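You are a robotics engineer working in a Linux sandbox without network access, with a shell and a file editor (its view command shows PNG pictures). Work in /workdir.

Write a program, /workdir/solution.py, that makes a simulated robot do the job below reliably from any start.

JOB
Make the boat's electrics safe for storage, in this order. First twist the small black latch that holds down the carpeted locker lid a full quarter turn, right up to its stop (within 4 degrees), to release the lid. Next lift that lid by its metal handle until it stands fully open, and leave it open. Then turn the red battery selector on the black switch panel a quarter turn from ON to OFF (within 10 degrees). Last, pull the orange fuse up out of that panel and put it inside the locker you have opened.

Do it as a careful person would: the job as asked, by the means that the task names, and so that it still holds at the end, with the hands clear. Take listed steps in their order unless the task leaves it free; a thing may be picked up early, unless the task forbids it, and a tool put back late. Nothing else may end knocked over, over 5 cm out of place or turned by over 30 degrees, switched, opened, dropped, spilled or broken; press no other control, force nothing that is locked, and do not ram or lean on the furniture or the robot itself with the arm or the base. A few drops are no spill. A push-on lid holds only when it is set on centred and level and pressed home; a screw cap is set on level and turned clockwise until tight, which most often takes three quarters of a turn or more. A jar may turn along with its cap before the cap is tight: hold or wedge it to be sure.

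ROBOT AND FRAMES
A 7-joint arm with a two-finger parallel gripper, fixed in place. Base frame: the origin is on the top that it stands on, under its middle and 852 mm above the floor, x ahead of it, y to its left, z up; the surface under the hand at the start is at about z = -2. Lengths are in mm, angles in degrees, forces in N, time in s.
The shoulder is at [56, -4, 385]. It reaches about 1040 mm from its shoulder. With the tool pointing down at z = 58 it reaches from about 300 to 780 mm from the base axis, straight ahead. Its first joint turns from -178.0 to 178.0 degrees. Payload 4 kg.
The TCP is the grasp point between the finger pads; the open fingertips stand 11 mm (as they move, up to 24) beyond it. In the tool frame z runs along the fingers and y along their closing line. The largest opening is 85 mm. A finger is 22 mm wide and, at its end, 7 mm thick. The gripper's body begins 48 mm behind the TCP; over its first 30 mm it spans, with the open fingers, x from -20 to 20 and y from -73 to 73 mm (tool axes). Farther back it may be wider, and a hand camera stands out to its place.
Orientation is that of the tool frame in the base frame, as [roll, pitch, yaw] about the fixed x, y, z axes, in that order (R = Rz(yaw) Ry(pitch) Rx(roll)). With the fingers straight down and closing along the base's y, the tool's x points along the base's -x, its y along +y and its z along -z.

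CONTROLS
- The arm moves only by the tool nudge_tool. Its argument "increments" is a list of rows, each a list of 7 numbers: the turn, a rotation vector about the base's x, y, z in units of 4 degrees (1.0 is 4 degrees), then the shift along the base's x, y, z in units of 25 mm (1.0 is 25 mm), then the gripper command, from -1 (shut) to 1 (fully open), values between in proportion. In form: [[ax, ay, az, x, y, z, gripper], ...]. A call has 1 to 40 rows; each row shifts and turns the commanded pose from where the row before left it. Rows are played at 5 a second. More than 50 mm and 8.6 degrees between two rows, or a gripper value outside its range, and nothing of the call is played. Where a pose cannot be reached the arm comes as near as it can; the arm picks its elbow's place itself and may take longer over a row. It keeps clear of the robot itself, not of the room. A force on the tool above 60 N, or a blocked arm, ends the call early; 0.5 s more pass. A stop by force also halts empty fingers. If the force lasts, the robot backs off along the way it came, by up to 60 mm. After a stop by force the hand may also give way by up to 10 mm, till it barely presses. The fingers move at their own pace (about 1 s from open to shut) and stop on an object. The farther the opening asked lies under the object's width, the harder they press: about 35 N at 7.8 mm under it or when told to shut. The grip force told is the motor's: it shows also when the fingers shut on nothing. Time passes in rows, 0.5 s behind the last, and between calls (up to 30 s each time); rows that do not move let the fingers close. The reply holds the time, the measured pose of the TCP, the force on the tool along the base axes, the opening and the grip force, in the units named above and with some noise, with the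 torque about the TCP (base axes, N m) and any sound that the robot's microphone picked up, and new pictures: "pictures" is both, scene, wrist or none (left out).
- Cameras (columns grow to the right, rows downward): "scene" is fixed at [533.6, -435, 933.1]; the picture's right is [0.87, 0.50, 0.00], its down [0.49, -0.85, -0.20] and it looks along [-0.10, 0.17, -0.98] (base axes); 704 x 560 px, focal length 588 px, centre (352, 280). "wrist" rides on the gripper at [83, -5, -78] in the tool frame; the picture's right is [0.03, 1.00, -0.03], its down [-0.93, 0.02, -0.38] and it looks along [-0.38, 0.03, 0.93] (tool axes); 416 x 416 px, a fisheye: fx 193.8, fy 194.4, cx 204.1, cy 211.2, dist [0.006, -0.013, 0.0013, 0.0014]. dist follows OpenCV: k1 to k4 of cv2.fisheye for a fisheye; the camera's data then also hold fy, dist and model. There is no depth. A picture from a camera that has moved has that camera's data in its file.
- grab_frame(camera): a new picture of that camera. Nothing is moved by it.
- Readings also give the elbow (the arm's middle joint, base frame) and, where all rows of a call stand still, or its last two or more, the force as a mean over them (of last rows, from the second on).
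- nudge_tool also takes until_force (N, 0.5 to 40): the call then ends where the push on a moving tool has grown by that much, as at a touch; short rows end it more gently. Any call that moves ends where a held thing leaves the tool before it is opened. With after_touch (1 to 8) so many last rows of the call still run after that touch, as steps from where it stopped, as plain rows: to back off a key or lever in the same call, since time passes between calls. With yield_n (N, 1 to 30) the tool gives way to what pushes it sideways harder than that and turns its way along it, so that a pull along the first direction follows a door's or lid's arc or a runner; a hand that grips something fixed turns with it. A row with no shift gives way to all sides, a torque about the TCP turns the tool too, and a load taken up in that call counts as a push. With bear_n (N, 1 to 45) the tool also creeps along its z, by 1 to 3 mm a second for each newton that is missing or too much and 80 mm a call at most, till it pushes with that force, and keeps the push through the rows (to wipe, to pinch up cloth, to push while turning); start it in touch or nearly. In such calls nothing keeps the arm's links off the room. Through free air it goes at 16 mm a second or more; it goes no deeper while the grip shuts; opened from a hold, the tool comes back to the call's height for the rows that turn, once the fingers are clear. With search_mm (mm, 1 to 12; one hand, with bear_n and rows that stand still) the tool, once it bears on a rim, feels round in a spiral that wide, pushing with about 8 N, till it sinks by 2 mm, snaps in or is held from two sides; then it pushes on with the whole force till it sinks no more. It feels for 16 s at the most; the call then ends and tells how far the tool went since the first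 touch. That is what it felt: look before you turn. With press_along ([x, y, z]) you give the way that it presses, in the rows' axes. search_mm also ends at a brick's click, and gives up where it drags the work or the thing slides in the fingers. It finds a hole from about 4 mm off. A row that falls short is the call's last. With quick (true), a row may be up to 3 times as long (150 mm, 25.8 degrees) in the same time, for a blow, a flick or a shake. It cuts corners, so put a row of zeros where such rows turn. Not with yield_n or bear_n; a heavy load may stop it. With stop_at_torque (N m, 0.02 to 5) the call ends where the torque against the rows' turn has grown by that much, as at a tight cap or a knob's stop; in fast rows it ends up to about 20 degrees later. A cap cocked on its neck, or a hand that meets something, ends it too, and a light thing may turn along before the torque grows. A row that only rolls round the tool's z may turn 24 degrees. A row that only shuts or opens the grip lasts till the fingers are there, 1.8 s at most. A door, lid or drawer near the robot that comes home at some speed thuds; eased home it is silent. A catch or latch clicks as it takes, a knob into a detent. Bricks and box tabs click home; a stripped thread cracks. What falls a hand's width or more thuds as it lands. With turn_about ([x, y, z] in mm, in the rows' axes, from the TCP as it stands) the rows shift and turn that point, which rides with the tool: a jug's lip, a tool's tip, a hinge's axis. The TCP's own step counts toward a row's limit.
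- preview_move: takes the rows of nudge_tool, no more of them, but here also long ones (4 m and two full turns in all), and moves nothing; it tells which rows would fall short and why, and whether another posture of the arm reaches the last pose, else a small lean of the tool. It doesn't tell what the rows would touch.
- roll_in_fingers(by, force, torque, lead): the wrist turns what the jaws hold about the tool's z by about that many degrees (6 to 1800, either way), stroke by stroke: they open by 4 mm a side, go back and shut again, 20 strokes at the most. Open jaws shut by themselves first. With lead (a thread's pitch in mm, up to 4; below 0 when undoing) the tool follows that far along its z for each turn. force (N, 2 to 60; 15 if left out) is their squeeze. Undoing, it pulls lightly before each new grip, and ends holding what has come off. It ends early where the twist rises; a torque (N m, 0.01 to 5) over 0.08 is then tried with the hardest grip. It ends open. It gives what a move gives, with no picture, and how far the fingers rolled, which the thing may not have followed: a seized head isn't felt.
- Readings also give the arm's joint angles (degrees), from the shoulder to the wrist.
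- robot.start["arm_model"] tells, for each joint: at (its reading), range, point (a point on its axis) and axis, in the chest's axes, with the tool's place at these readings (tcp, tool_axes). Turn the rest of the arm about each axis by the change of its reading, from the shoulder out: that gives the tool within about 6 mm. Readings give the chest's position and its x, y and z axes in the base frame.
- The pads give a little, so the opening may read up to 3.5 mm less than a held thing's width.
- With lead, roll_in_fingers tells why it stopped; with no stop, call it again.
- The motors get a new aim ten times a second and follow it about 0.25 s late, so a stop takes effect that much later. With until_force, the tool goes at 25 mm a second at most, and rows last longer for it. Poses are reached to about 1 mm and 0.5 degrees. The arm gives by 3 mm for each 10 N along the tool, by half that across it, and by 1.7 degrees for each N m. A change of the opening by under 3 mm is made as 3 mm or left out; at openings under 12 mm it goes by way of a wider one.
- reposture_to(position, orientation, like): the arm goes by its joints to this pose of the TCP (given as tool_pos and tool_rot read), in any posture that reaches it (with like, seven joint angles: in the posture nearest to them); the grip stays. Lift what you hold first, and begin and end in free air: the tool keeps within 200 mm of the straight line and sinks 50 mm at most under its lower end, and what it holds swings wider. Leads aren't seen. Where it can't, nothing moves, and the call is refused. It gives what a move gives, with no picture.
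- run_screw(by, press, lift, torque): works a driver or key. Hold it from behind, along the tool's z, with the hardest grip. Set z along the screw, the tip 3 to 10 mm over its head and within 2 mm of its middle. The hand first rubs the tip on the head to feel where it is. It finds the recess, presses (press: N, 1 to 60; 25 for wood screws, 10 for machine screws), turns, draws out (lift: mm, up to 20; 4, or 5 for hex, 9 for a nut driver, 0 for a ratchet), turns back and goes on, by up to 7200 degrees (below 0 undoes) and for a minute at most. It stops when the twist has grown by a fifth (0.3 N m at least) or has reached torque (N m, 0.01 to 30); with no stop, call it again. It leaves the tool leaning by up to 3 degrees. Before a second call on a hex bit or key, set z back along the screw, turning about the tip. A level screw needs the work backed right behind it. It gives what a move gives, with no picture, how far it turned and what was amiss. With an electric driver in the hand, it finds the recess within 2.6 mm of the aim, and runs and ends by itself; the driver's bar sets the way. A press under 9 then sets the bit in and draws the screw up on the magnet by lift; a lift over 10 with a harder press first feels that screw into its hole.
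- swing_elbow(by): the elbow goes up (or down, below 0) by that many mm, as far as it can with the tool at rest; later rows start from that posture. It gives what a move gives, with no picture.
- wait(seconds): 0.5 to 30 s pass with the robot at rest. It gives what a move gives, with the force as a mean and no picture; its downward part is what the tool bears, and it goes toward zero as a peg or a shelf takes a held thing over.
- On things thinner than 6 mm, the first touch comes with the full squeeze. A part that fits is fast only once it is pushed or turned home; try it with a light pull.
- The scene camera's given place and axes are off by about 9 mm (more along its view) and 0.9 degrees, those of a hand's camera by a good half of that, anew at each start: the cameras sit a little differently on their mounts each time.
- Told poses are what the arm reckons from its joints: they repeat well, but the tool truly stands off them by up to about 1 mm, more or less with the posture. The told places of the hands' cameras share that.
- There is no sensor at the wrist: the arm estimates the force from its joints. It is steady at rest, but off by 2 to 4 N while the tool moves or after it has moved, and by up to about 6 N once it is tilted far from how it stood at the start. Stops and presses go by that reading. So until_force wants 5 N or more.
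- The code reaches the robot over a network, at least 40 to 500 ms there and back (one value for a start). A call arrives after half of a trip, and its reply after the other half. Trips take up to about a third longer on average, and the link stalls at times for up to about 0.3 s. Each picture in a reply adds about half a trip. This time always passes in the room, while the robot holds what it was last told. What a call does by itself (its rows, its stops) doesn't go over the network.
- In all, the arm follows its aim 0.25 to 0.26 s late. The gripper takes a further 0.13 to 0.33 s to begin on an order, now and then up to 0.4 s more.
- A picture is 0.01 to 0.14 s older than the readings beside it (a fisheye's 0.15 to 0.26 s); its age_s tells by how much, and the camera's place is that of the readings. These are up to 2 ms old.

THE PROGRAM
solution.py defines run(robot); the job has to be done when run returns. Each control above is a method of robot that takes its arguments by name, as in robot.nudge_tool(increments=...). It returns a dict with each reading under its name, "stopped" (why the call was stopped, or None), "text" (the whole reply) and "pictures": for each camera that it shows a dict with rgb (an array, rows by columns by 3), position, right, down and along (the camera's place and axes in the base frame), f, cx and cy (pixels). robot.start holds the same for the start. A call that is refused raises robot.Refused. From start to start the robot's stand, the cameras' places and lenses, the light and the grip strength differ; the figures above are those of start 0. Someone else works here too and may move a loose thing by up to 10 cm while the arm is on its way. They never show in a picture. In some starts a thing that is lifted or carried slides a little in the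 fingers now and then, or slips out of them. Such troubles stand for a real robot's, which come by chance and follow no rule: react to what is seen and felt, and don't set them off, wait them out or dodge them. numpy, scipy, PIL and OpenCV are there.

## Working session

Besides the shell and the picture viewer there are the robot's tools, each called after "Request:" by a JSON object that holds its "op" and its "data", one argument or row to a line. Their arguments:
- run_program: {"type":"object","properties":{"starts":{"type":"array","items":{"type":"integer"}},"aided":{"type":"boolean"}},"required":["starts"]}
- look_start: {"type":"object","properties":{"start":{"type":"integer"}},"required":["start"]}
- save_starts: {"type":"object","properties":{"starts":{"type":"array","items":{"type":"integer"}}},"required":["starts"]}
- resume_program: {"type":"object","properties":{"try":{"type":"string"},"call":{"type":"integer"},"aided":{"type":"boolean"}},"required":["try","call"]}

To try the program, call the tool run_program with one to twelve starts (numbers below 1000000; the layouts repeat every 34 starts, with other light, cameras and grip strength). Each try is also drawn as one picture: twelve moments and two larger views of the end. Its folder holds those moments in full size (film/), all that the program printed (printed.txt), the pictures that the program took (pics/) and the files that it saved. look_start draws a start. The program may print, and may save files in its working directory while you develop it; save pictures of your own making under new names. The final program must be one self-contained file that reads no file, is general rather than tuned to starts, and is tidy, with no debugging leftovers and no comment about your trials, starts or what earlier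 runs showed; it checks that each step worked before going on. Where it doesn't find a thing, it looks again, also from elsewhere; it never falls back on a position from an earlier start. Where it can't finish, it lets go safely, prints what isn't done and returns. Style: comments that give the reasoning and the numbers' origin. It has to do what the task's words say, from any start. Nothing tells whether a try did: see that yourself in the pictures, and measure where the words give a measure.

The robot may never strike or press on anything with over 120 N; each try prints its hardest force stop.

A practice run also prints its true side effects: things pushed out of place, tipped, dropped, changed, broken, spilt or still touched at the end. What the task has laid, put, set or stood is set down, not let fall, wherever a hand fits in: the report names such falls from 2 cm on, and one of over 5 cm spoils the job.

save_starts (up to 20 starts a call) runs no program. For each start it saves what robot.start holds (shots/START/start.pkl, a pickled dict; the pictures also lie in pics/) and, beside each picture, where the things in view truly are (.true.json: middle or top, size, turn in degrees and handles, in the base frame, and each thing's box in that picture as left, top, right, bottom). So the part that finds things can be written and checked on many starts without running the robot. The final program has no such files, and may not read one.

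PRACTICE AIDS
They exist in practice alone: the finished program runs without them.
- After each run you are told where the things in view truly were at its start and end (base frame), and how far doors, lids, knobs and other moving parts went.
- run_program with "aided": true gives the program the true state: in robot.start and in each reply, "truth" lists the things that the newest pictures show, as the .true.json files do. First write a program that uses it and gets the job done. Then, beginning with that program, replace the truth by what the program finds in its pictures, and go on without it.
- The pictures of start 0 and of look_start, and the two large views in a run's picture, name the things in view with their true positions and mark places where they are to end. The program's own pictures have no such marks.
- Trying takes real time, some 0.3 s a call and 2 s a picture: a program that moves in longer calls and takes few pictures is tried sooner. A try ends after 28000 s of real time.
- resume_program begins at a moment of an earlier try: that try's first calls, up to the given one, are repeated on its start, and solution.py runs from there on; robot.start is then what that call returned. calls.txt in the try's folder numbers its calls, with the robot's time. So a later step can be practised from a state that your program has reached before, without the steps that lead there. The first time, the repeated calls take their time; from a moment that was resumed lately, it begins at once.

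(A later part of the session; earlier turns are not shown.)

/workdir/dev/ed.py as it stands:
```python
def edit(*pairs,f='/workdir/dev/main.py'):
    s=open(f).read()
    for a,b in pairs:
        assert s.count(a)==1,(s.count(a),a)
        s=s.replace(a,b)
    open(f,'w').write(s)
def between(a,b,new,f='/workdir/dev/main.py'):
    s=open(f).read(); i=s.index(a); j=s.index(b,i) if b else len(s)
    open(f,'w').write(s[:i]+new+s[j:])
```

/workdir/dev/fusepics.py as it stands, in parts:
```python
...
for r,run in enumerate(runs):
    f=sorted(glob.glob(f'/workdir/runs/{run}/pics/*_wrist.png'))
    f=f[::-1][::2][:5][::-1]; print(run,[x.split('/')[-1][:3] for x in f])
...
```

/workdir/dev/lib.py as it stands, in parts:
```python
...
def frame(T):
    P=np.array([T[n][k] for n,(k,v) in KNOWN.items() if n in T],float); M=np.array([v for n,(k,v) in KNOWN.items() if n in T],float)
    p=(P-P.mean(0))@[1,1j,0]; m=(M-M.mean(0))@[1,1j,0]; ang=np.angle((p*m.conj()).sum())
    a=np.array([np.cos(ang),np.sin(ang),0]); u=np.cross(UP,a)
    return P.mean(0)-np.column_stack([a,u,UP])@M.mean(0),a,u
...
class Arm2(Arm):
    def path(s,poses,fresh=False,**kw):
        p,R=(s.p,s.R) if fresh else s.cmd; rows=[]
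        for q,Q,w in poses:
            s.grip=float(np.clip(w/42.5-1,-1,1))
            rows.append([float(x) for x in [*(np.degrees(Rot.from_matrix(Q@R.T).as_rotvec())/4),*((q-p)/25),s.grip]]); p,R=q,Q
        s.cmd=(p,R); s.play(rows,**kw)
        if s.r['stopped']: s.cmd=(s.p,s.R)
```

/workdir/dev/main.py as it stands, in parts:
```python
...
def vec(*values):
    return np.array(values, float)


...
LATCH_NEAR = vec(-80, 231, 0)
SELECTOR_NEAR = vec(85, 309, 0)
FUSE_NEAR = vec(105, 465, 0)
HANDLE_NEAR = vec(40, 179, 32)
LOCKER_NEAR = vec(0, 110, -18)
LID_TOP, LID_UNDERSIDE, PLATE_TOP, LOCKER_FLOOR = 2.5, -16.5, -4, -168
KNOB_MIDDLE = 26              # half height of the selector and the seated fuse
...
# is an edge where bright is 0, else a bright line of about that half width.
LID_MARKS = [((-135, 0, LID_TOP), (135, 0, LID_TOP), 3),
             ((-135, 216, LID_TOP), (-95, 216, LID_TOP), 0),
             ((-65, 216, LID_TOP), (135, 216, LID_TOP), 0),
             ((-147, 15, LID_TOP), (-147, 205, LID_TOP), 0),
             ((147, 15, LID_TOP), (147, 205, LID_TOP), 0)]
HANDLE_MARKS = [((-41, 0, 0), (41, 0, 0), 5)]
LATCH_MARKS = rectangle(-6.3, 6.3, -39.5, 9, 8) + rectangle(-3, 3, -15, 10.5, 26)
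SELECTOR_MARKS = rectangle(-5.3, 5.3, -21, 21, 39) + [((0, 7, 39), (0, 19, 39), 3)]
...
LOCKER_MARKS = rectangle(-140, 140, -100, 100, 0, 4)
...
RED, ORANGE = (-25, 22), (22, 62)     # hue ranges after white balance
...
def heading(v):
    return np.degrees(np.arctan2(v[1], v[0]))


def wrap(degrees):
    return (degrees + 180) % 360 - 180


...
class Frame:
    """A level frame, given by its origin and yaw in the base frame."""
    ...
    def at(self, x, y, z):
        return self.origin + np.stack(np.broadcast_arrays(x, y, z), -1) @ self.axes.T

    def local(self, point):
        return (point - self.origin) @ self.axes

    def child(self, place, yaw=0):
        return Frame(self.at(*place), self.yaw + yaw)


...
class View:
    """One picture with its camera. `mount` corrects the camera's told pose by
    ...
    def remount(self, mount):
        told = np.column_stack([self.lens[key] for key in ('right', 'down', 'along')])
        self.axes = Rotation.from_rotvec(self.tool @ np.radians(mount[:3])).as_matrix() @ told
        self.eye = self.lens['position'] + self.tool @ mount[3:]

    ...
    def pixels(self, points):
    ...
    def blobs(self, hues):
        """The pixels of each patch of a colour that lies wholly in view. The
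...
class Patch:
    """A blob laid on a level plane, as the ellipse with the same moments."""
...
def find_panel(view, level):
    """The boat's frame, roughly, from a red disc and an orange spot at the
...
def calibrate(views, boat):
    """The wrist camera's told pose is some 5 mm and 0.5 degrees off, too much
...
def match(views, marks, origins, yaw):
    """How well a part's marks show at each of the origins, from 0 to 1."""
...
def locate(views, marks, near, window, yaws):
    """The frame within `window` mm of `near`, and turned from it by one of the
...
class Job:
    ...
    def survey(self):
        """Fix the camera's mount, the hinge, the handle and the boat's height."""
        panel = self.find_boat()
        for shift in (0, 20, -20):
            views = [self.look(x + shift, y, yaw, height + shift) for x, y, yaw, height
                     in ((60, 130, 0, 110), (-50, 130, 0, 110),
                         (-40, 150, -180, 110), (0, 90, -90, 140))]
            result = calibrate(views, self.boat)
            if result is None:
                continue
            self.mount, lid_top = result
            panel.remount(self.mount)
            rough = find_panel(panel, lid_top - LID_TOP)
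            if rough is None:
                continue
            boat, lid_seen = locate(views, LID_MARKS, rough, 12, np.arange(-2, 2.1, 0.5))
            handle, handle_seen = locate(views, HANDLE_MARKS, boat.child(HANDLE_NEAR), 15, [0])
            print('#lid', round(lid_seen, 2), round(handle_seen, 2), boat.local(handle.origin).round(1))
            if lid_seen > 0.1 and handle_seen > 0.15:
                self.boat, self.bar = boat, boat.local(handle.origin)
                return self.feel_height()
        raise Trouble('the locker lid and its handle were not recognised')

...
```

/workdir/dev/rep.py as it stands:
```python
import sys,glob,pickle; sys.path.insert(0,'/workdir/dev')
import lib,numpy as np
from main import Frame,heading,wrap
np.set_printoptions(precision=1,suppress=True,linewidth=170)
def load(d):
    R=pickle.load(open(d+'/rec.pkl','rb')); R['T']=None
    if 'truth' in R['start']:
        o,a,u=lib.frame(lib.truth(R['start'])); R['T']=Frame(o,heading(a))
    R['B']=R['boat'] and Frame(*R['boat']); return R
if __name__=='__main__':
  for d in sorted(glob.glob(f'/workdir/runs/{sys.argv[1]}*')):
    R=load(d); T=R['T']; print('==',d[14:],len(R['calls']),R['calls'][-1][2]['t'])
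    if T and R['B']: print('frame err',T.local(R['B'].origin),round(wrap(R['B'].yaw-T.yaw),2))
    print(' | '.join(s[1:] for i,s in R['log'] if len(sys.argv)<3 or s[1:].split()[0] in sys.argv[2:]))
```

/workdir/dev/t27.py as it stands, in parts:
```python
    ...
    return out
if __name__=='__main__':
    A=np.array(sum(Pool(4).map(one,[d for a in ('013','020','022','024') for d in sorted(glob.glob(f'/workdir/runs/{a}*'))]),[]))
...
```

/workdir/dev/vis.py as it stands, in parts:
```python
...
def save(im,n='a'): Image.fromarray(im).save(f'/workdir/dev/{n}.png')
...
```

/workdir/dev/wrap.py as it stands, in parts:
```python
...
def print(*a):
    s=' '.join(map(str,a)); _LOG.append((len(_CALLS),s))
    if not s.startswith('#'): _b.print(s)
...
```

View /workdir/dev/a.png

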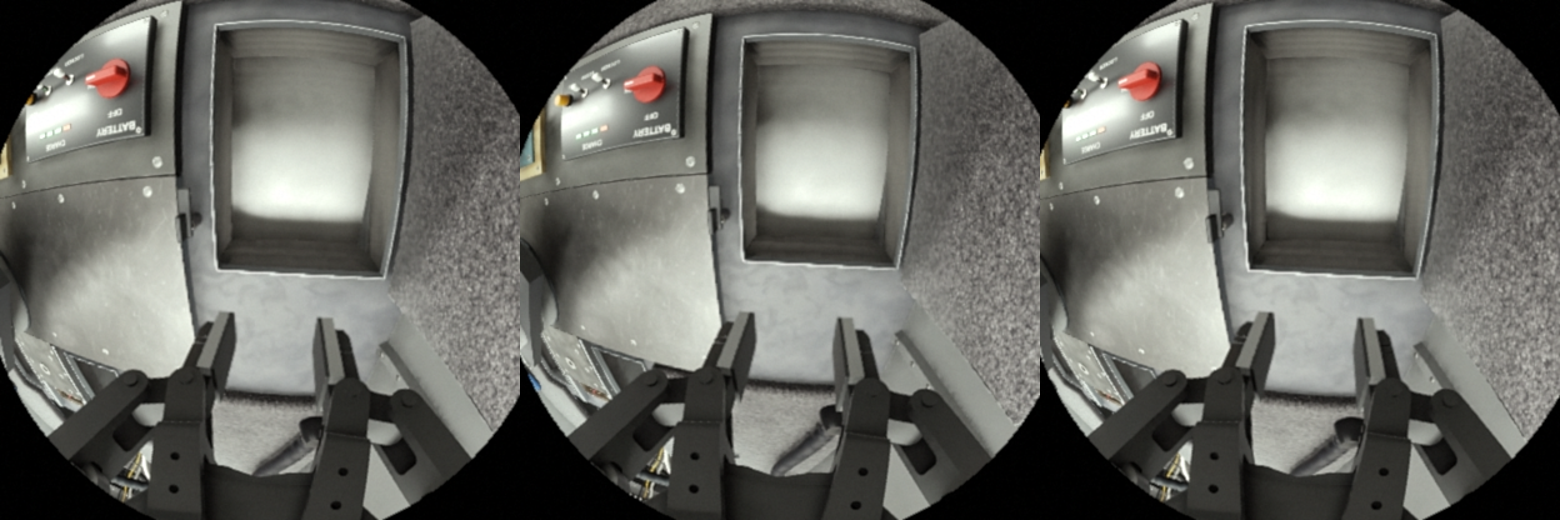

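```bash
cd /workdir; cat runs/033_start320797/pics/007_wrist.json; echo; ls runs/034_start320797/pics | head -20; python - <<'E'
import sys; sys.path.insert(0,'dev')
from rep import *
R=load('runs/034_start320797')
for n,k,r in R['calls'][:17]:
    if r['pictures']: print({a:(b if a!='rgb' else b.shape) for a,b in r['pictures']['wrist'].items()}, r['tool_pos'], r['tool_rot']); break
print(R['boat'])
E
for r in 020 021 022 024; do python dev/rep.py $r lid 2>/dev/null | grep -v frame | paste - - | cut -c1-110; done
```

```text
{"position": [275.7, 614.6, 185.1], "right": [0.7388, 0.67, -0.0736], "down": [0.6399, -0.6627, 0.3892], "along": [0.2119, -0.3346, -0.9182], "f": 205.6, "cx": 214.9, "cy": 204.0, "fy": 206.2, "dist": [0.0067, -0.0113, 0.0007, 0.0008], "model": "fisheye", "age_s": 0.172}
000_scene.json
000_scene.png
000_wrist.json
000_wrist.png
003_wrist.json
003_wrist.png
007_wrist.json
007_wrist.png
011_wrist.json
011_wrist.png
015_wrist.json
015_wrist.png
020_wrist.json
020_wrist.png
032_wrist.json
032_wrist.png
036_wrist.json
036_wrist.png
058_wrist.json
058_wrist.png
{'position': array([ 59.5, 480.1, 225.5]), 'right': array([ 0.7,  0.7, -0.1]), 'down': array([ 0.6, -0.7,  0.4]), 'along': array([ 0.2, -0.3, -0.9]), 'f': 205.6, 'cx': 214.9, 'cy': 204.0, 'fy': 206.2, 'dist': array([ 0., -0.,  0.,  0.]), 'model': 'fisheye', 'age_s': 0.189, 'rgb': (416, 416, 3)} [112.7, 422.6, 150.4] [-179.9, 0.0, 130.4]
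(array([420.4, 666.1,  -2.1]), np.float64(-228.92159852861323))
== 020_start10 115 216.2	lid 0.38 0.72 [ 40.3 180.8  32. ]
== 020_start11 145 230.2	lid 0.31 0.75 [ 40.7 179.8  32. ]
== 020_start13 135 214.7	lid 0.34 0.75 [ 39.  179.8  32. ]
== 020_start14 116 220.4	lid 0.27 0.73 [ 40.3 179.7  32. ]
== 020_start15 115 213.2	lid 0.28 0.66 [ 40.  180.2  32. ]
== 020_start16 115 235.0	lid 0.21 0.67 [ 40.3 179.5  32. ]
== 020_start17 116 197.6	lid 0.27 0.62 [ 40.  180.3  32. ]
== 020_start18 116 214.7	lid 0.31 0.65 [ 39.2 180.2  32. ]
== 020_start19 116 195.3	lid 0.31 0.68 [ 39.  179.8  32. ]
== 020_start4 129 236.6	lid 0.34 0.82 [ 39.8 180.   32. ]
== 020_start6 116 192.6	lid 0.31 0.67 [ 39.  180.7  32. ]
== 020_start8 116 192.9	lid 0.26 0.78 [ 40.7 180.   32. ]
== 021_start11 49 75.9	lid 0.3 0.75 [ 38.  179.2  32. ]
== 021_start13 49 79.4	lid 0.3 0.75 [ 39.8 179.3  32. ]
== 021_start4 49 82.3	lid 0.36 0.73 [ 38.3 179.2  32. ]
== 021_start7 49 75.8	lid 0.38 0.76 [ 39. 180.  32.]
== 022_start21 122 215.7	lid 0.37 0.76 [ 39.5 179.8  32. ]
== 022_start22 123 202.3	lid 0.22 0.68 [ 40.2 180.5  32. ]
== 022_start23 121 194.7	lid 0.36 0.7 [ 39.5 180.   32. ]
== 022_start24 122 251.7	lid 0.29 0.73 [ 38.7 180.8  32. ]
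== 022_start25 122 217.8	lid 0.35 0.74 [ 40.5 180.5  32. ]
== 022_start26 147 281.4	lid 0.33 0.68 [ 40.  180.5  32. ]
== 022_start27 121 196.5	lid 0.33 0.75 [ 39.3 179.2  32. ]
== 022_start28 180 254.1	lid 0.21 0.69 [ 40.2 179.2  32. ]
== 022_start41 122 195.3	lid 0.31 0.72 [ 40.5 179.7  32. ]
== 022_start47 122 225.2	lid 0.34 0.66 [ 40.5 180.5  32. ]
== 022_start75 122 226.7	lid 0.25 0.7 [ 39.5 180.5  32. ]
== 022_start81 122 198.2	lid 0.25 0.77 [ 41.8 179.3  32. ]
== 024_start26 117 228.9	lid 0.33 0.68 [ 39.7 180.   32. ]
== 024_start28 117 191.5	lid 0.22 0.68 [ 41.8 179.7  32. ]
== 024_start29 143 244.2	lid 0.35 0.75 [ 39. 180.  32.]
== 024_start31 116 207.1	lid 0.22 0.58 [ 39.5 180.3  32. ]
== 024_start32 145 253.8	lid 0.26 0.69 [ 40.5 180.5  32. ]
== 024_start33 116 217.8	lid 0.32 0.68 [ 40.  179.8  32. ]
```

```bash
cd /workdir; cat > dev/offl.py <<'E'
"""Rebuild replies from a try's saved pictures. The hand points straight down in all of them,
so the tool's axes follow from the camera's axes and its nominal mount."""
import sys,glob,json; sys.path.insert(0,'/workdir/dev')
import numpy as np
from PIL import Image
import main as M
from main import *
np.set_printoptions(precision=2,suppress=True,linewidth=170)
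def replies(run):
    out=[]
    for f in sorted(glob.glob(f'/workdir/runs/{run}/pics/*_wrist.png'))[1:]:
        d=json.load(open(f[:-3]+'json'))
        for k in ('position','right','down','along','dist'): d[k]=np.array(d[k])
        d['rgb']=np.array(Image.open(f).convert('RGB'))
        yaw=heading(d['right'])+90-1.7
        out.append(dict(pictures={'wrist':d},tool_rot=[180,0,yaw]))
    return out
E
python - <<'E'
import sys; sys.path.insert(0,'dev')
from offl import *
for run in ('033_start320797','034_start320797'):
    r=replies(run); panel=View(r[0],'wrist'); boat=find_panel(panel,0); print(run,r[0]['tool_rot'],boat.origin,wrap(boat.yaw))
    views=[View(x,'wrist') for x in r[1:5]]
    mount,top=calibrate(views,boat); panel.remount(mount); rough=find_panel(panel,top-LID_TOP); print('rough',rough.origin,wrap(rough.yaw))
    b,s=locate(views,LID_MARKS,rough,12,np.arange(-2,2.1,.5)); print('lid',b.origin,wrap(b.yaw),s)
    b2,s=locate(views,LID_MARKS,rough,25,np.arange(-5,5.1,.5)); print('wide',b2.origin,wrap(b2.yaw),s)
    h,s=locate(views,HANDLE_MARKS,b.child(HANDLE_NEAR),15,[0]); print(b.local(h.origin),s)
    for hu in (RED,ORANGE):
        for bl in panel.blobs(hu):
            p=Patch(panel,bl,top-LID_TOP+KNOB_MIDDLE); print('  ',hu,b2.local(p.centre),round(p.width),round(p.length))
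E
python - <<'E'
from PIL import Image
f=['/workdir/runs/033_start320797/pics/003_wrist.png','/workdir/runs/034_start320797/pics/003_wrist.png']
im=Image.new('RGB',(700*2,700))
for i,k in enumerate(f): im.paste(Image.open(k).resize((700,700),Image.BICUBIC),(700*i,0))
im.save('/workdir/dev/a.png')
E
```

```text
033_start320797 [180, 0, np.float64(129.4388692081435)] [413.6  661.99   0.  ] 131.11983782944696
#cal [ 0.1  0.1 -0.2 -0.2  7.2  3.1] 419 419
rough [417.91 667.96   0.59] 131.36700145819196
lid [420.1  666.22   0.59] 131.11700145819196 0.23637326192402336
wide [420.1  666.22   0.59] 131.11700145819196 0.23637326192402336
[ 39.25 179.75  32.  ] 0.7276448011398315
   (-25, 22) [ 86.38 309.74  26.  ] 43 54
   (22, 62) [ 19.08 658.12  26.  ] 11 23
   (22, 62) [105.74 466.11  26.  ] 21 27
   (22, 62) [ 76.78 564.97  26.  ] 67 145
034_start320797 [180, 0, np.float64(129.55405521880462)] [413.45 662.53   0.  ] 131.18288354014823
#cal [ 0.1  0.1 -0.1 -0.4  7.1  3. ] 420 420
rough [418.2  667.84   0.52] 131.33016538478944
lid [420.23 666.3    0.52] 131.08016538478944 0.24762034008470285
wide [420.23 666.3    0.52] 131.08016538478944 0.24762034008470285
[ 40.75 179.75  32.  ] 0.7301799058914186
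   (-25, 22) [ 86.13 309.69  26.  ] 44 54
   (22, 62) [ 18.2  658.02  26.  ] 10 21
   (22, 62) [105.49 466.16  26.  ] 21 27
   (22, 62) [ 76.18 564.73  26.  ] 66 145
```

View /workdir/dev/a.png

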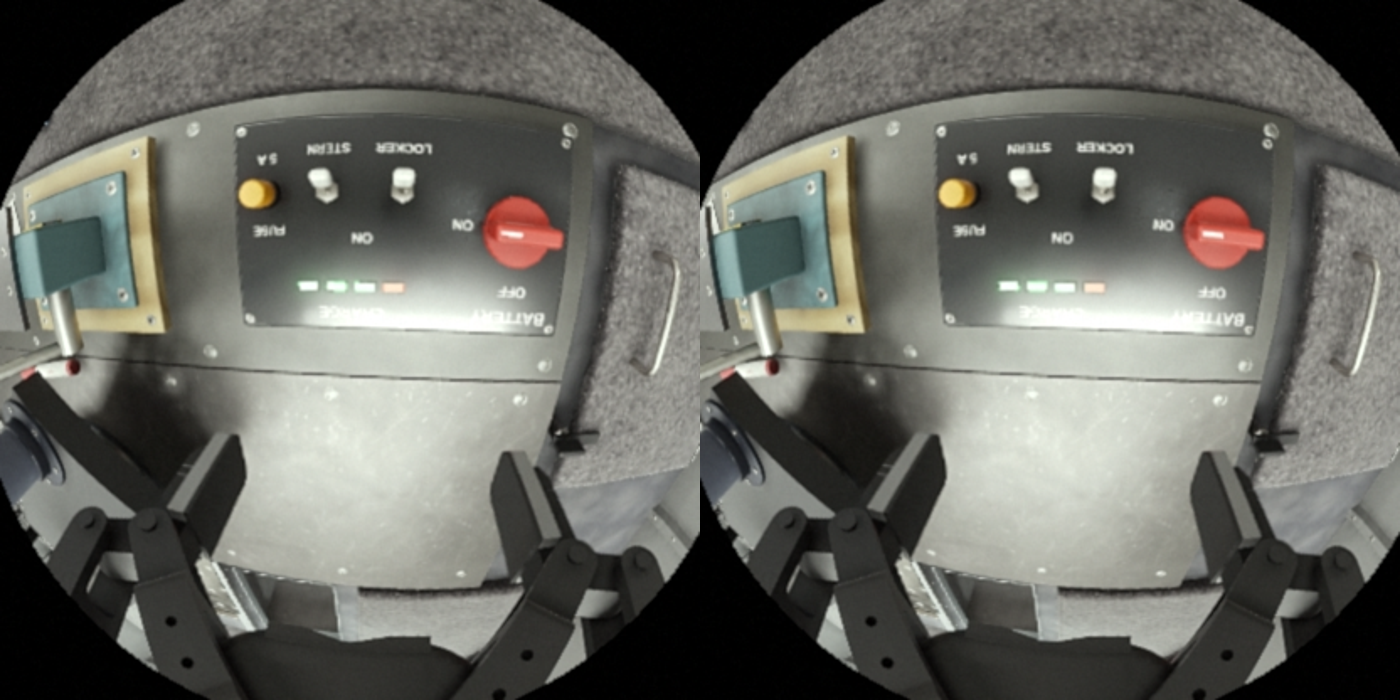

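```bash
cd /workdir; python - <<'E'
import sys; sys.path.insert(0,'dev')
from offl import *
import pickle
R=pickle.load(open('runs/034_start320797/rec.pkl','rb')); B=Frame(*R['boat']); print(R['mount'])
ims=[]
for run,idx in (('033_start320797',(5,6,7,8,9,10,11,12)),('034_start320797',(5,6,7,8,9))):
    r=replies(run)
    for i in idx:
        d=r[i]['pictures']['wrist']; v=View(r[i],'wrist',R['mount'])
        s=''
        if i>=9:
            l,sc=locate([v],LOCKER_MARKS,B.child(LOCKER_NEAR),10,[0]); l2,sc2=locate([v],LOCKER_MARKS,B.child(LOCKER_NEAR),25,np.arange(-4,4.1,.5))
            s=(B.local(l.origin),round(sc,2),B.local(l2.origin),round(l2.yaw-B.yaw,2),round(sc2,2))
        print(run,i,B.local(d['position']),d['right']@B.axes*100,d['along']@B.axes*100,d['age_s'],s)
E
```

```text
[ 0.07  0.12 -0.15 -0.45  7.11  2.64]
033_start320797 5 [-70.08 245.75 145.61] [  2.1  -99.65  -8.12] [-38.84   6.66 -91.91] 0.174 
033_start320797 6 [-76.95 232.23 145.61] [-99.62  -1.87  -8.51] [  7.11  38.84 -91.88] 0.177 
033_start320797 7 [-69.67 246.98 146.01] [  2.39 -99.67  -7.86] [-39.07   6.3  -91.83] 0.183 
033_start320797 8 [-75.34 231.49 144.91] [-99.7   -2.12  -7.48] [  6.04  39.54 -91.65] 0.16 
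033_start320797 9 [ -4.41 134.51 245.11] [  1.8  -99.66  -8.06] [-39.6    6.68 -91.58] 0.167 (array([  0.  , 109.25, -18.  ]), np.float64(0.51), array([  0.  , 109.25, -18.  ]), np.float64(0.0), np.float64(0.51))
033_start320797 10 [ -4.91 134.68 275.51] [  1.89 -99.66  -8.1 ] [-38.79   6.74 -91.93] 0.191 (array([  0.25, 109.5 , -18.  ]), np.float64(0.52), array([  0.25, 109.5 , -18.  ]), np.float64(0.0), np.float64(0.52))
033_start320797 11 [ -4.53 134.21 245.31] [  1.58 -99.68  -7.9 ] [-39.08   6.66 -91.81] 0.167 (array([ -0., 109., -18.]), np.float64(0.5), array([ -0., 109., -18.]), np.float64(-0.12), np.float64(0.51))
033_start320797 12 [ -4.49 134.71 275.61] [  1.57 -99.67  -7.9 ] [-39.06   6.66 -91.81] 0.164 (array([  0.25, 109.25, -18.  ]), np.float64(0.5), array([  0.25, 109.25, -18.  ]), np.float64(0.0), np.float64(0.5))
034_start320797 5 [-70.23 234.47 145.71] [  1.44 -99.63  -8.52] [-38.67   7.3  -91.93] 0.183 
034_start320797 6 [-76.98 221.25 145.81] [-99.69  -1.47  -7.85] [  6.66  38.86 -91.9 ] 0.173 
034_start320797 7 [-68.79 234.14 144.51] [  1.84 -99.69  -7.68] [-39.54   6.33 -91.63] 0.166 
034_start320797 8 [-76.8  220.69 144.71] [-99.66  -1.7   -8.03] [  6.73  38.89 -91.88] 0.163 
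034_start320797 9 [ -4.31 123.81 244.11] [  1.52 -99.65  -8.23] [-39.42   6.96 -91.64] 0.174 (array([  0.25, 109.25, -18.  ]), np.float64(0.53), array([  0.25, 109.25, -18.  ]), np.float64(-0.12), np.float64(0.53))
```

```bash
cd /workdir; python - <<'E'
import sys; sys.path.insert(0,'dev')
from offl import *
import pickle
R=pickle.load(open('runs/034_start320797/rec.pkl','rb')); B=Frame(*R['boat'])
r=replies('033_start320797'); views=[View(x,'wrist',R['mount']) for x in r[1:5]]
ys=np.arange(-14,15.,1); o=B.at(0,ys,0)
print(ys)
print('all ',(match(views,LID_MARKS,o,B.yaw)*100).round().astype(int))
for m in LID_MARKS: print(m,(match(views,[m],o,B.yaw)*100).round().astype(int))
o=B.at(ys,0,0)
for m in LID_MARKS[3:]: print('x',m,(match(views,[m],o,B.yaw)*100).round().astype(int))
x,y=np.meshgrid(np.arange(-180,180,.5),np.arange(-35,260,.5))
ims=[]
for v in views:
    im=cv2.remap(v.lens['rgb'],np.float32(v.pixels(B.at(x,y,LID_TOP))),None,cv2.INTER_LINEAR)
    for a,b,_ in LID_MARKS:
        for p in np.linspace(a,b,8): cv2.circle(im,(int((p[0]+180)*2),int((p[1]+35)*2)),1,(255,0,0),-1)
    ims.append(im)
Image.fromarray(np.vstack([np.hstack(ims[:2]),np.hstack(ims[2:])])).save('dev/a.png')
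E
```

```text
[-14. -13. -12. -11. -10.  -9.  -8.  -7.  -6.  -5.  -4.  -3.  -2.  -1.   0.   1.   2.   3.   4.   5.   6.   7.   8.   9.  10.  11.  12.  13.  14.]
all  [ 9  9  9  9  7  2 -3 -3  2 12 14 13 15 21 23 19  3 -4 -4  0  7 11 15 18 20 22 23 22 20]
((-135, 0, 2.5), (135, 0, 2.5), 3) [ -2  -2  -3  -4  -9 -30 -48 -51 -34   3   5 -17 -25  -7  17  20 -32 -63 -65 -50 -28 -13  -6  -2  -2  -4  -6  -8  -9]
((-135, 216, 2.5), (-95, 216, 2.5), 0) [ 3  2  2  2  3  4  5  7  8  8  9 14 24 24 18 10  6  7  9 10 12 15 19 26 34 43 49 47 38]
((-65, 216, 2.5), (135, 216, 2.5), 0) [ 5  6  7  6  5  3  3  4  8 10 15 32 49 55 40 22 12 11 14 16 19 22 27 33 40 46 49 49 45]
((-147, 15, 2.5), (-147, 205, 2.5), 0) [4 4 4 4 4 4 4 4 4 4 3 3 4 4 3 3 3 3 4 3 3 3 3 3 3 3 3 3 3]
((147, 15, 2.5), (147, 205, 2.5), 0) [34 34 34 34 35 35 35 35 35 35 36 36 36 36 36 36 36 36 36 36 36 37 37 36 36 36 37 36 36]
x ((-147, 15, 2.5), (-147, 205, 2.5), 0) [ 2  3  3  3  3  3  3  2  2  2  2  3  3  3  3  6  6  8 10 15 14 10  5  2  3  5  4  4  4]
x ((147, 15, 2.5), (147, 205, 2.5), 0) [ 2  1  1  0  2  3  3  3  3  5 10 19 29 35 36 29 20 13  9  7  6  6  5  6  7  9 10  9  9]
```

View /workdir/dev/a.png

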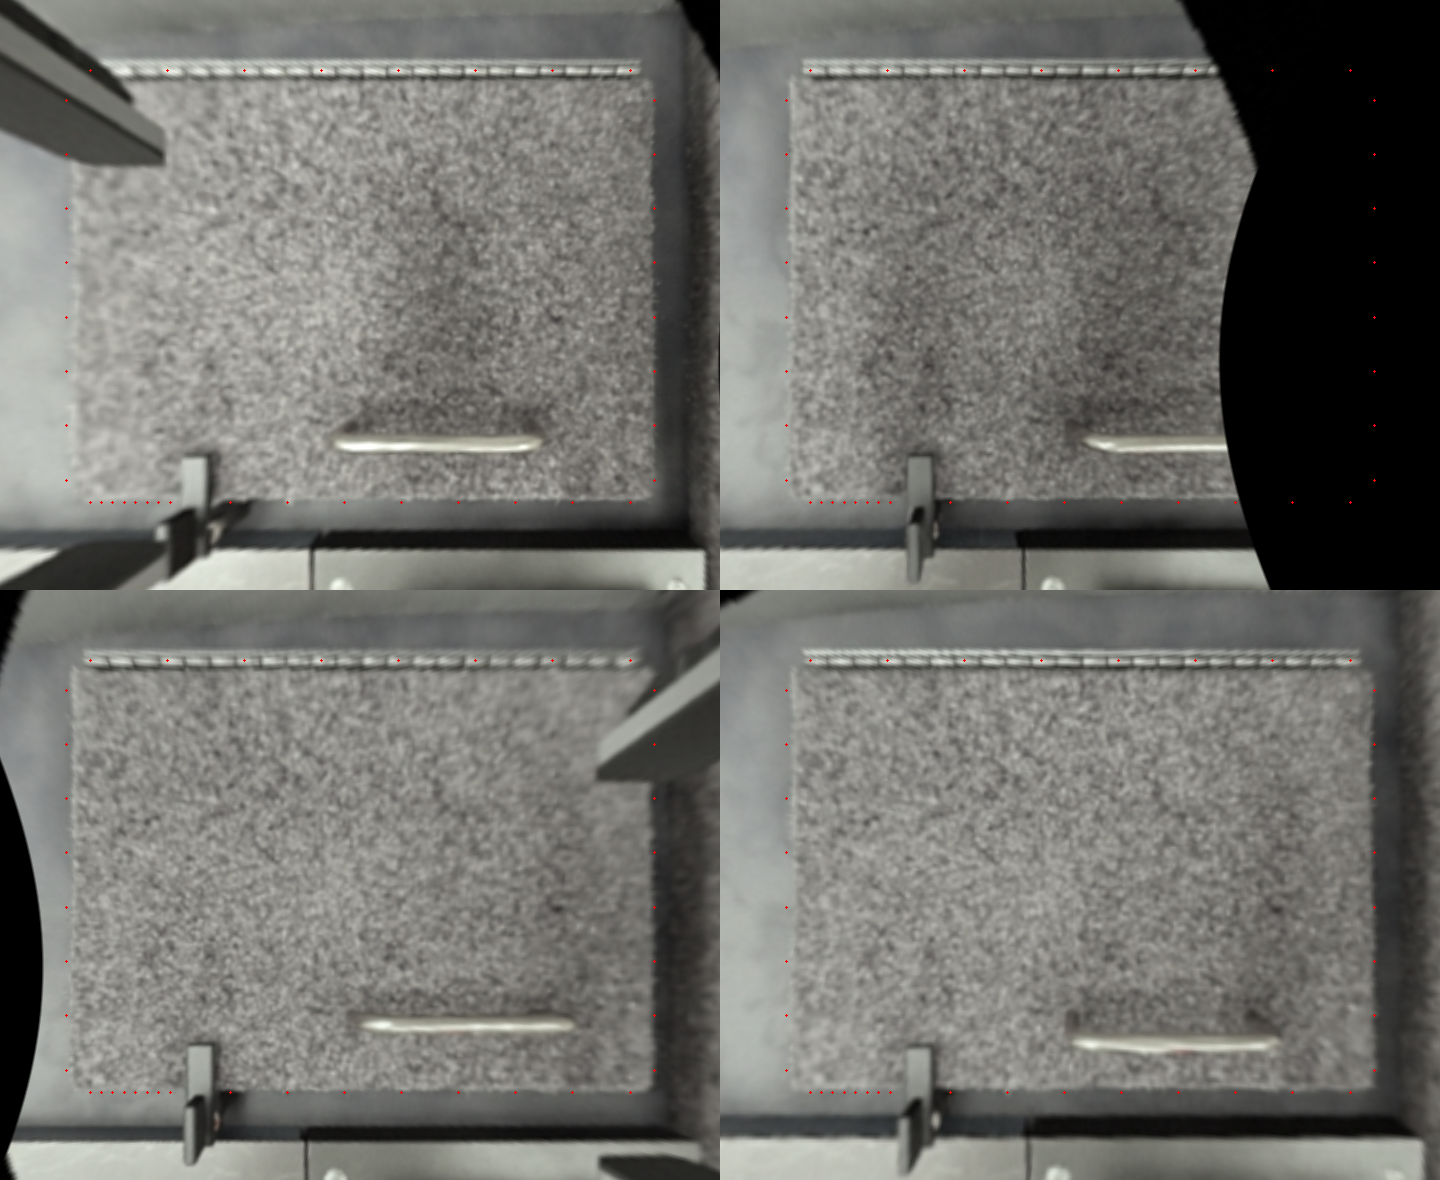

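```bash
cd /workdir; cp dev/final_v1.py solution.py; nproc; sed -n 1,60p dev/lib.py | grep -n "def " ; grep -n -A14 "def frame" dev/lib.py; ls shots | tr '\n' ' '; ls runs | wc -l; ls shots/0 shots/0/pics
```

```text
2
4:def unit(v): v=np.asarray(v,float); return v/np.linalg.norm(v)
5:def turn(axis,deg): return Rot.from_rotvec(unit(axis)*np.radians(deg)).as_matrix()
6:def down(x):
9:    def __init__(s,robot):
13:    def p(s): return np.array(s.r['tool_pos'],float)
15:    def R(s): return Rot.from_euler('xyz',s.r['tool_rot'],degrees=True).as_matrix()
16:    def rows(s,poses):
21:    def play(s,rows,**kw):
26:    def line(s,q,Q=None,step=30,dstep=7):
31:    def move(s,q,Q=None,step=30,dstep=7,**kw):
33:    def jaws(s,w):
35:    def look(s,cam='wrist',tag=''):
39:    def say(s,tag):
41:def truth(r): return {t['name']:t for t in r['truth']}
43:def frame(T):
48:def tip_reach(w): return 11+57.5*(np.sqrt(1-((w/2-5.5)/57.5)**2)-0.765)
50:    def path(s,poses,fresh=False,**kw):
43:def frame(T):
44-    P=np.array([T[n][k] for n,(k,v) in KNOWN.items() if n in T],float); M=np.array([v for n,(k,v) in KNOWN.items() if n in T],float)
45-    p=(P-P.mean(0))@[1,1j,0]; m=(M-M.mean(0))@[1,1j,0]; ang=np.angle((p*m.conj()).sum())
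46-    a=np.array([np.cos(ang),np.sin(ang),0]); u=np.cross(UP,a)
47-    return P.mean(0)-np.column_stack([a,u,UP])@M.mean(0),a,u
48-def tip_reach(w): return 11+57.5*(np.sqrt(1-((w/2-5.5)/57.5)**2)-0.765)
49-class Arm2(Arm):
50-    def path(s,poses,fresh=False,**kw):
51-        p,R=(s.p,s.R) if fresh else s.cmd; rows=[]
52-        for q,Q,w in poses:
53-            s.grip=float(np.clip(w/42.5-1,-1,1))
54-            rows.append([float(x) for x in [*(np.degrees(Rot.from_matrix(Q@R.T).as_rotvec())/4),*((q-p)/25),s.grip]]); p,R=q,Q
55-        s.cmd=(p,R); s.play(rows,**kw)
56-        if s.r['stopped']: s.cmd=(s.p,s.R)
0 1 10 1034 11 12 13 14 15 16 16001 161234 17 18 19 2 20 2077 21 22 23 24 25 26 27 27013 272345 28 29 3 30 31 3121 32 33 38127 383456 4 4555 494567 49555 5 50021 505678 5999 6 616789 7 727890 8 838901 9 949012 999983 108
shots/0:
pics
start.pkl

shots/0/pics:
000_scene.json
000_scene.png
000_scene.true.json
000_wrist.json
000_wrist.png
000_wrist.true.json
```

```bash
cd /workdir; sed -n 42p dev/lib.py; head -c 600 shots/0/pics/000_scene.true.json; echo; cat > dev/mkset.py <<'E'
import sys; sys.path.insert(0,'/workdir/dev')
from offl import *
import pickle,os,lib,builtins
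M.print=lambda *a:None
def true_frame(start):
    T={}
    for d in glob.glob('/workdir/shots/*'):
        if int(d.split('/')[-1])%34==start%34:
            for f in glob.glob(d+'/pics/*.true.json'):
                j=json.load(open(f)); j=j if isinstance(j,list) else j['things']
                T.update({t['name']:t for t in j})
    o,a,u=lib.frame(T); return Frame(o,heading(a))
if __name__=='__main__':
  P='/workdir/dev/set.pkl'; S=pickle.load(open(P,'rb')) if os.path.exists(P) else {}
  for d in sorted(glob.glob('/workdir/runs/*')):
    run=d.split('/')[-1]
    if run in S or int(run[:3])<19 or 25<=int(run[:3])<=30 or int(run[:3])==23: continue
    r=replies(run)
    try:
        panel=View(r[0],'wrist'); boat=find_panel(panel,0); views=[View(x,'wrist') for x in r[1:5]]
        mount,top=calibrate(views,boat); panel.remount(mount); rough=find_panel(panel,top-LID_TOP)
    except Exception as e: print(run,'skip',repr(e)); continue
    T=true_frame(int(run.split('start')[1]))
    S[run]=dict(mount=mount,rough=(rough.origin,rough.yaw),T=(T.origin,T.yaw))
  pickle.dump(S,open(P,'wb'))
  E=np.array([[*Frame(*s['T']).local(s['rough'][0]),wrap(s['rough'][1]-s['T'][1])] for s in S.values()])
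  print(len(S),E.mean(0),E.std(0),E.min(0),E.max(0))
E
time python dev/mkset.py
```

```text
KNOWN={'deck locker lid':('pivot',(0,0,0)),'locker latch':('pivot',(-80,231,2)),'battery switch':('pivot',(85,309,16)),'stern lamp switch':('pivot',(105,426,13)),'locker lamp switch':('pivot',(105,381,13))}
{"time_s": 0.0, "things": [{"name": "locker latch", "centre": [459.0, -363.0, 7.0], "handles": [[454.0, -358.0, 15.0]], "moves": "turns", "axis": [0.0, 0.0, 1.0], "pivot": [453.0, -357.0, -2.0], "now": 0.0, "shut_open": [0.0, 90.0], "box": [332, 329, 346, 362]}, {"name": "deck locker lid", "centre": [593.0, -393.0, -11.0], "handles": [[577.0, -316.0, 28.0]], "moves": "turns", "axis": [0.75, 0.67, 0.0], "pivot": [666.0, -476.0, -4.0], "now": -0.0, "shut_open": [0.0, 100.0], "box": [298, 318, 507, 492]}, {"name": "battery switch", "centre": [524.0, -189.0, 18.0], "handles": [[524.0, -189.0, 27.0
019_start1 skip TypeError('cannot unpack non-iterable NoneType object')
71 [ 1.49  1.51 -0.23  0.18] [2.46 0.77 5.44 0.33] [ -3.94  -0.53 -16.77  -0.5 ] [ 7.67  2.83 10.51  0.94]
real	1m32.057s
user	2m29.535s
sys	0m0.806s
```

```bash
cd /workdir; cat > dev/evl.py <<'E'
import sys; sys.path.insert(0,'/workdir/dev')
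from offl import *
import pickle
S=pickle.load(open('/workdir/dev/set.pkl','rb'))
ys=np.arange(-14,15.,1)
marks={f'hinge{b}':([((-135,0,LID_TOP),(135,0,LID_TOP),b)],1) for b in (3,4,6,8,10)}
marks['front']=([((-65,216,LID_TOP),(135,216,LID_TOP),0)],1)
marks['handle']=([((-1,180,32),(81,180,32),5)],1)
marks['plate']=([((-65,246,PLATE_TOP),(135,246,PLATE_TOP),0)],1)
marks['left']=([((-145,15,LID_TOP),(-145,205,LID_TOP),0)],0)
marks['right']=([((145,15,LID_TOP),(145,205,LID_TOP),0)],0)
out={k:[] for k in marks}
for run,s in S.items():
    r=replies(run); views=[View(x,'wrist',s['mount']) for x in r[1:5]]
    T=Frame(np.r_[s['T'][0][:2],s['rough'][0][2]],s['T'][1])
    for k,(m,ax) in marks.items():
        out[k].append(match(views,m,T.at(0,ys,0) if ax else T.at(ys,0,0),T.yaw))
np.set_printoptions(formatter={'int':lambda v:'%3d'%v})
print(' '*12,ys.astype(int))
for k,v in out.items():
    v=np.array(v)*100
    print('%8s avg'%k,v.mean(0).round().astype(int)); print('%8s min'%'',v.min(0).round().astype(int))
E
python dev/evl.py
```

```text
             [-14 -13 -12 -11 -10  -9  -8  -7  -6  -5  -4  -3  -2  -1   0   1   2   3   4   5   6   7   8   9  10  11  12  13  14]
  hinge3 avg [ -3  -3  -3  -5 -11 -26 -43 -53 -50 -28  -5  -6 -18 -16   0  13  -2 -40 -58 -58 -42 -24 -12  -6  -4  -4  -5  -6  -8]
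         min [ -7  -5  -7 -19 -43 -59 -68 -74 -73 -71 -63 -39 -56 -51 -35 -50 -71 -73 -76 -74 -71 -62 -37 -19  -9  -8  -9 -11 -12]
  hinge4 avg [ -4  -4  -5 -11 -25 -43 -55 -56 -46 -27 -15 -10  -1  10  11   9  -5 -36 -57 -61 -51 -29 -14  -6  -3  -1  -2  -4  -6]
         min [ -9  -7 -18 -42 -59 -69 -75 -74 -72 -71 -58 -30 -23 -17 -13 -40 -69 -71 -75 -75 -73 -69 -50 -21 -10  -6  -7  -9 -12]
  hinge6 avg [ -7 -11 -24 -42 -54 -58 -57 -54 -50 -36  -2  33  48  50  45  31  -3 -39 -57 -61 -57 -49 -32 -12  -2   2   1  -1  -4]
         min [-17 -40 -58 -68 -74 -75 -74 -73 -71 -68 -64 -39  14  24  -1 -52 -68 -72 -73 -71 -70 -66 -62 -54 -28  -5  -5  -8 -11]
  hinge8 avg [-25 -41 -53 -57 -56 -56 -58 -56 -38   5  39  50  43  32  31  29  10 -27 -53 -60 -53 -42 -39 -36 -23  -8  -2   0  -1]
         min [-57 -67 -74 -74 -74 -73 -75 -75 -73 -70 -40  15  14   5   0 -30 -67 -70 -76 -74 -73 -69 -54 -54 -50 -44 -20  -3  -7]
 hinge10 avg [-52 -56 -55 -55 -57 -58 -52 -30   2  28  39  35  24  18  23  24   8 -24 -48 -55 -52 -44 -32 -27 -30 -31 -20  -6   0]
         min [-73 -74 -73 -72 -74 -75 -73 -72 -63 -31   6   4 -16 -10  -7 -27 -60 -64 -71 -69 -67 -67 -60 -51 -48 -50 -46 -39 -17]
   front avg [  6   5   6   7   7   5   3   3   4   7  10  22  39  55  55  41  24  14  12  13  15  18  20  22  24  28  32  38  41]
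         min [  3   2   3   3   4   3   2   2   2   3   3   6  19  38  31  16   8   8   9  10  11  14  15  15  16  17  18  23  27]
  handle avg [-25 -22 -20 -17 -16 -25 -42 -60 -71 -76 -74 -51   4  48  66  68  46  -6 -49 -66 -69 -58 -34 -18 -13 -12 -11  -8  -7]
         min [-32 -27 -26 -25 -32 -54 -71 -81 -83 -83 -82 -78 -60   5  38  39 -37 -70 -77 -78 -77 -75 -61 -36 -23 -16 -15 -15 -12]
   plate avg [ 38  43  44  39  29  19  12   8  11  24  39  52  54  50  36  20   7   3   3   3   3   4   4   5   5   6   6   6   7]
         min [ 21  28  28  22  12   9   4   3   4   4  23  36  48  31  15   3   2   2   2   2   3   3   3   4   4   4   4   5   5]
    left avg [  3   3   3   3   3   3   2   2   2   2   4   9  14  16  14  11  10  10   8   5   3   3   4   4   4   4   4   3   3]
         min [  1   1   1   1   1   1   1   1   1   1   1   2   2   2   4   4   3   3   2   1   0   1   1   2   1   2   1   1   1]
   right avg [  2   2   2   1   1   1   2   3   3   4   6  10  18  27  34  36  33  25  16  11   8   7   6   6   5   5   5   6   8]
         min [  1   1   1   1   0   0   1   1   1   2   1   2   5   9  15  18  12   6   2   2   2   2   2   2   2   1   2   2   1]
```

```bash
cd /workdir; cat > dev/evl2.py <<'E'
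import sys; sys.path.insert(0,'/workdir/dev')
from offl import *
import pickle
from multiprocessing import Pool
cv2.setNumThreads(1)
S=pickle.load(open('/workdir/dev/set.pkl','rb'))
def lid(w,handle):
    return [((-135,-1,LID_TOP),(135,-1,LID_TOP),6),((-135,215.5,LID_TOP),(-95,215.5,LID_TOP),0),((-65,215.5,LID_TOP),(135,215.5,LID_TOP),0),
        ((-w,15,LID_TOP),(-w,205,LID_TOP),0),((w,15,LID_TOP),(w,205,LID_TOP),0)]+([((-1,180.5,32),(81,180.5,32),5)] if handle else [])
V={'old':LID_MARKS,'wide':lid(145.5,0),'wide+handle':lid(145.5,1)}
def one(run):
    s=S[run]; r=replies(run); views=[View(x,'wrist',s['mount']) for x in r[1:5]]
    T=Frame(*s['T']); near=Frame(*s['rough']); res=[]
    g=np.arange(-12,13.); o=near.at(*np.meshgrid(g,g),0).reshape(-1,3); yaws=np.arange(-2,2.1,.5)
    for k,m in V.items():
        sc=np.array([match(views,m,o,near.yaw+y) for y in yaws]); i,j=np.unravel_index(sc.argmax(),sc.shape)
        b,best=locate(views,m,Frame(o[j],near.yaw+yaws[i]),1,np.array([-.5,0,.5]))
        far=np.abs(b.local(o)[:,1])>4
        res.append([*T.local(b.at(0,110,0))[:2]-(0,110),wrap(b.yaw-T.yaw),best,best-sc[:,far].max()])
    return res
with Pool(2) as p: A=np.array(p.map(one,list(S)))
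for i,k in enumerate(V): print(k,'\n mean',A[:,i].mean(0),'std',A[:,i].std(0),'\n min',A[:,i].min(0),'max',A[:,i].max(0), np.sort(A[:,i,4])[:6])
E
time OMP_NUM_THREADS=1 python dev/evl2.py
```

```text
old 
 mean [-0.3   0.52  0.15  0.29  0.09] std [0.72 0.8  0.17 0.04 0.04] 
 min [-2.23 -1.97 -0.24  0.21  0.01] max [1.32 2.38 0.57 0.37 0.16] [0.01 0.01 0.02 0.02 0.03 0.03]
wide 
 mean [-0.03 -0.15  0.14  0.42  0.2 ] std [0.75 0.51 0.13 0.06 0.05] 
 min [-1.78 -1.31 -0.18  0.3   0.1 ] max [1.8  0.99 0.47 0.54 0.29] [0.1  0.11 0.11 0.12 0.12 0.13]
wide+handle 
 mean [-0.03 -0.09  0.16  0.45  0.27] std [0.73 0.51 0.12 0.05 0.04] 
 min [-1.53 -1.31 -0.07  0.34  0.18] max [1.55 1.11 0.47 0.56 0.34] [0.18 0.19 0.2  0.2  0.2  0.2 ]
real	1m32.339s
user	2m59.581s
sys	0m1.056s
```

```bash
cd /workdir; python - <<'E'
import sys; sys.path.insert(0,'dev')
from ed import *
edit(("HANDLE_NEAR = vec(40, 179, 32)","HANDLE_NEAR = vec(40, 180.5, 32)"),
("""LID_MARKS = [((-135, 0, LID_TOP), (135, 0, LID_TOP), 3),
             ((-135, 216, LID_TOP), (-95, 216, LID_TOP), 0),
             ((-65, 216, LID_TOP), (135, 216, LID_TOP), 0),
             ((-147, 15, LID_TOP), (-147, 205, LID_TOP), 0),
             ((147, 15, LID_TOP), (147, 205, LID_TOP), 0)]
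""","""# A shadow can pass for the lid's edge, but not for its bright hinge and handle.
LID_MARKS = [((-135, -1, LID_TOP), (135, -1, LID_TOP), 6),
             (HANDLE_NEAR - X * 41, HANDLE_NEAR + X * 41, 5),
             ((-135, 215.5, LID_TOP), (-95, 215.5, LID_TOP), 0),
             ((-65, 215.5, LID_TOP), (135, 215.5, LID_TOP), 0),
             ((-145.5, 15, LID_TOP), (-145.5, 205, LID_TOP), 0),
             ((145.5, 15, LID_TOP), (145.5, 205, LID_TOP), 0)]
"""),
("if lid_seen > 0.1 and handle_seen > 0.15:","if lid_seen > 0.2 and handle_seen > 0.2:"))
E
cat > dev/evl3.py <<'E'
import sys; sys.path.insert(0,'/workdir/dev')
from offl import *
import pickle
from multiprocessing import Pool
cv2.setNumThreads(1)
S=pickle.load(open('/workdir/dev/set.pkl','rb'))
def marg(views,m,near,w,yaws,dist,dang):
    g=np.arange(-w,w+1.); o=near.at(*np.meshgrid(g,g),0).reshape(-1,3); yaws=np.array(yaws)
    sc=np.array([match(views,m,o,near.yaw+y) for y in yaws]); i,j=np.unravel_index(sc.argmax(),sc.shape)
    far=(np.linalg.norm(o-o[j],axis=1)>dist)[None]|(np.abs(yaws-yaws[i])>dang)[:,None]
    return [*near.local(o[j])[:2],yaws[i],sc.max(),sc.max()-sc[far].max()]
def one(run):
    s=S[run]; r=replies(run); T=Frame(*s['T']); mount=s['mount'].copy(); mount[5]=s['rough'][0][2]-T.origin[2]
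    res={}
    V=lambda *i:[View(r[k],'wrist',mount) for k in i]
    res['handle']=marg(V(1,2,3,4),HANDLE_MARKS,T.child(HANDLE_NEAR),15,[0],7,9)
    if len(r)<12 or 'start320797' in run and run[:3]=='033' or run in('020_start4','020_start13'): return res
    res['latch0']=marg(V(5,6),LATCH_MARKS,T.child(LATCH_NEAR),8,np.arange(-9,100,3),3.5,9)
    res['latch1']=marg(V(7,8),LATCH_MARKS,T.child(LATCH_NEAR),8,np.arange(-9,100,3),3.5,9)
    res['locker']=marg(V(9),LOCKER_MARKS,T.child(LOCKER_NEAR),10,[0],5,9)
    res['sel0']=marg(V(10),SELECTOR_MARKS,T.child(SELECTOR_NEAR),2,np.arange(-45,136,3),9,9)
    res['sel1']=marg(V(11),SELECTOR_MARKS,T.child(SELECTOR_NEAR),2,np.arange(-45,136,3),9,9)
    return res
with Pool(2) as p: A=p.map(one,list(S))
for k in ('handle','latch0','latch1','locker','sel0','sel1'):
    a=np.array([x[k] for x in A if k in x]); n=[r for r,x in zip(S,A) if k in x]
    print(k,len(a),'mean',a.mean(0),'\n   min',a.min(0),'max',a.max(0),[(n[i],round(float(a[i,4]),2)) for i in np.argsort(a[:,4])[:4]])
E
time OMP_NUM_THREADS=1 python dev/evl3.py
```

```text
handle 71 mean [-0.72  0.1   0.    0.7   0.06] 
   min [-3.   -1.    0.    0.57  0.03] max [1.   1.   0.   0.79 0.08] [('020_start18', 0.03), ('033_start541239', 0.03), ('022_start23', 0.03), ('024_start28', 0.03)]
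latch0 64 mean [-0.78  0.56  0.14  0.56  0.08] 
   min [-2.   -2.    0.    0.5   0.02] max [1.   2.   3.   0.6  0.13] [('033_start187924', 0.02), ('032_start912795', 0.04), ('033_start337411', 0.04), ('032_start133527', 0.04)]
latch1 64 mean [-0.58  0.56 90.    0.64  0.07] 
   min [-2.   -1.   90.    0.58  0.01] max [ 1.    2.   90.    0.71  0.11] [('032_start227142', 0.01), ('031_start500045', 0.01), ('024_start29', 0.01), ('033_start187924', 0.02)]
locker 64 mean [-0.63  0.22  0.    0.5   0.29] 
   min [-2.   -1.    0.    0.33  0.1 ] max [1.   2.   0.   0.68 0.44] [('022_start75', 0.1), ('020_start15', 0.12), ('022_start28', 0.13), ('020_start6', 0.13)]
sel0 64 mean [-0.45 -0.53 -0.19  0.62  0.26] 
   min [-2.   -2.   -3.    0.57  0.18] max [1.   2.   0.   0.68 0.37] [('033_start980017', 0.18), ('031_start400034', 0.2), ('031_start120111', 0.2), ('020_start18', 0.21)]
sel1 64 mean [-0.83 -0.09 90.19  0.57  0.25] 
   min [-2.   -2.   87.    0.49  0.15] max [ 1.    1.   93.    0.66  0.34] [('022_start24', 0.15), ('022_start81', 0.17), ('032_start133527', 0.18), ('022_start28', 0.19)]
real	0m44.715s
user	1m22.277s
sys	0m2.681s
```

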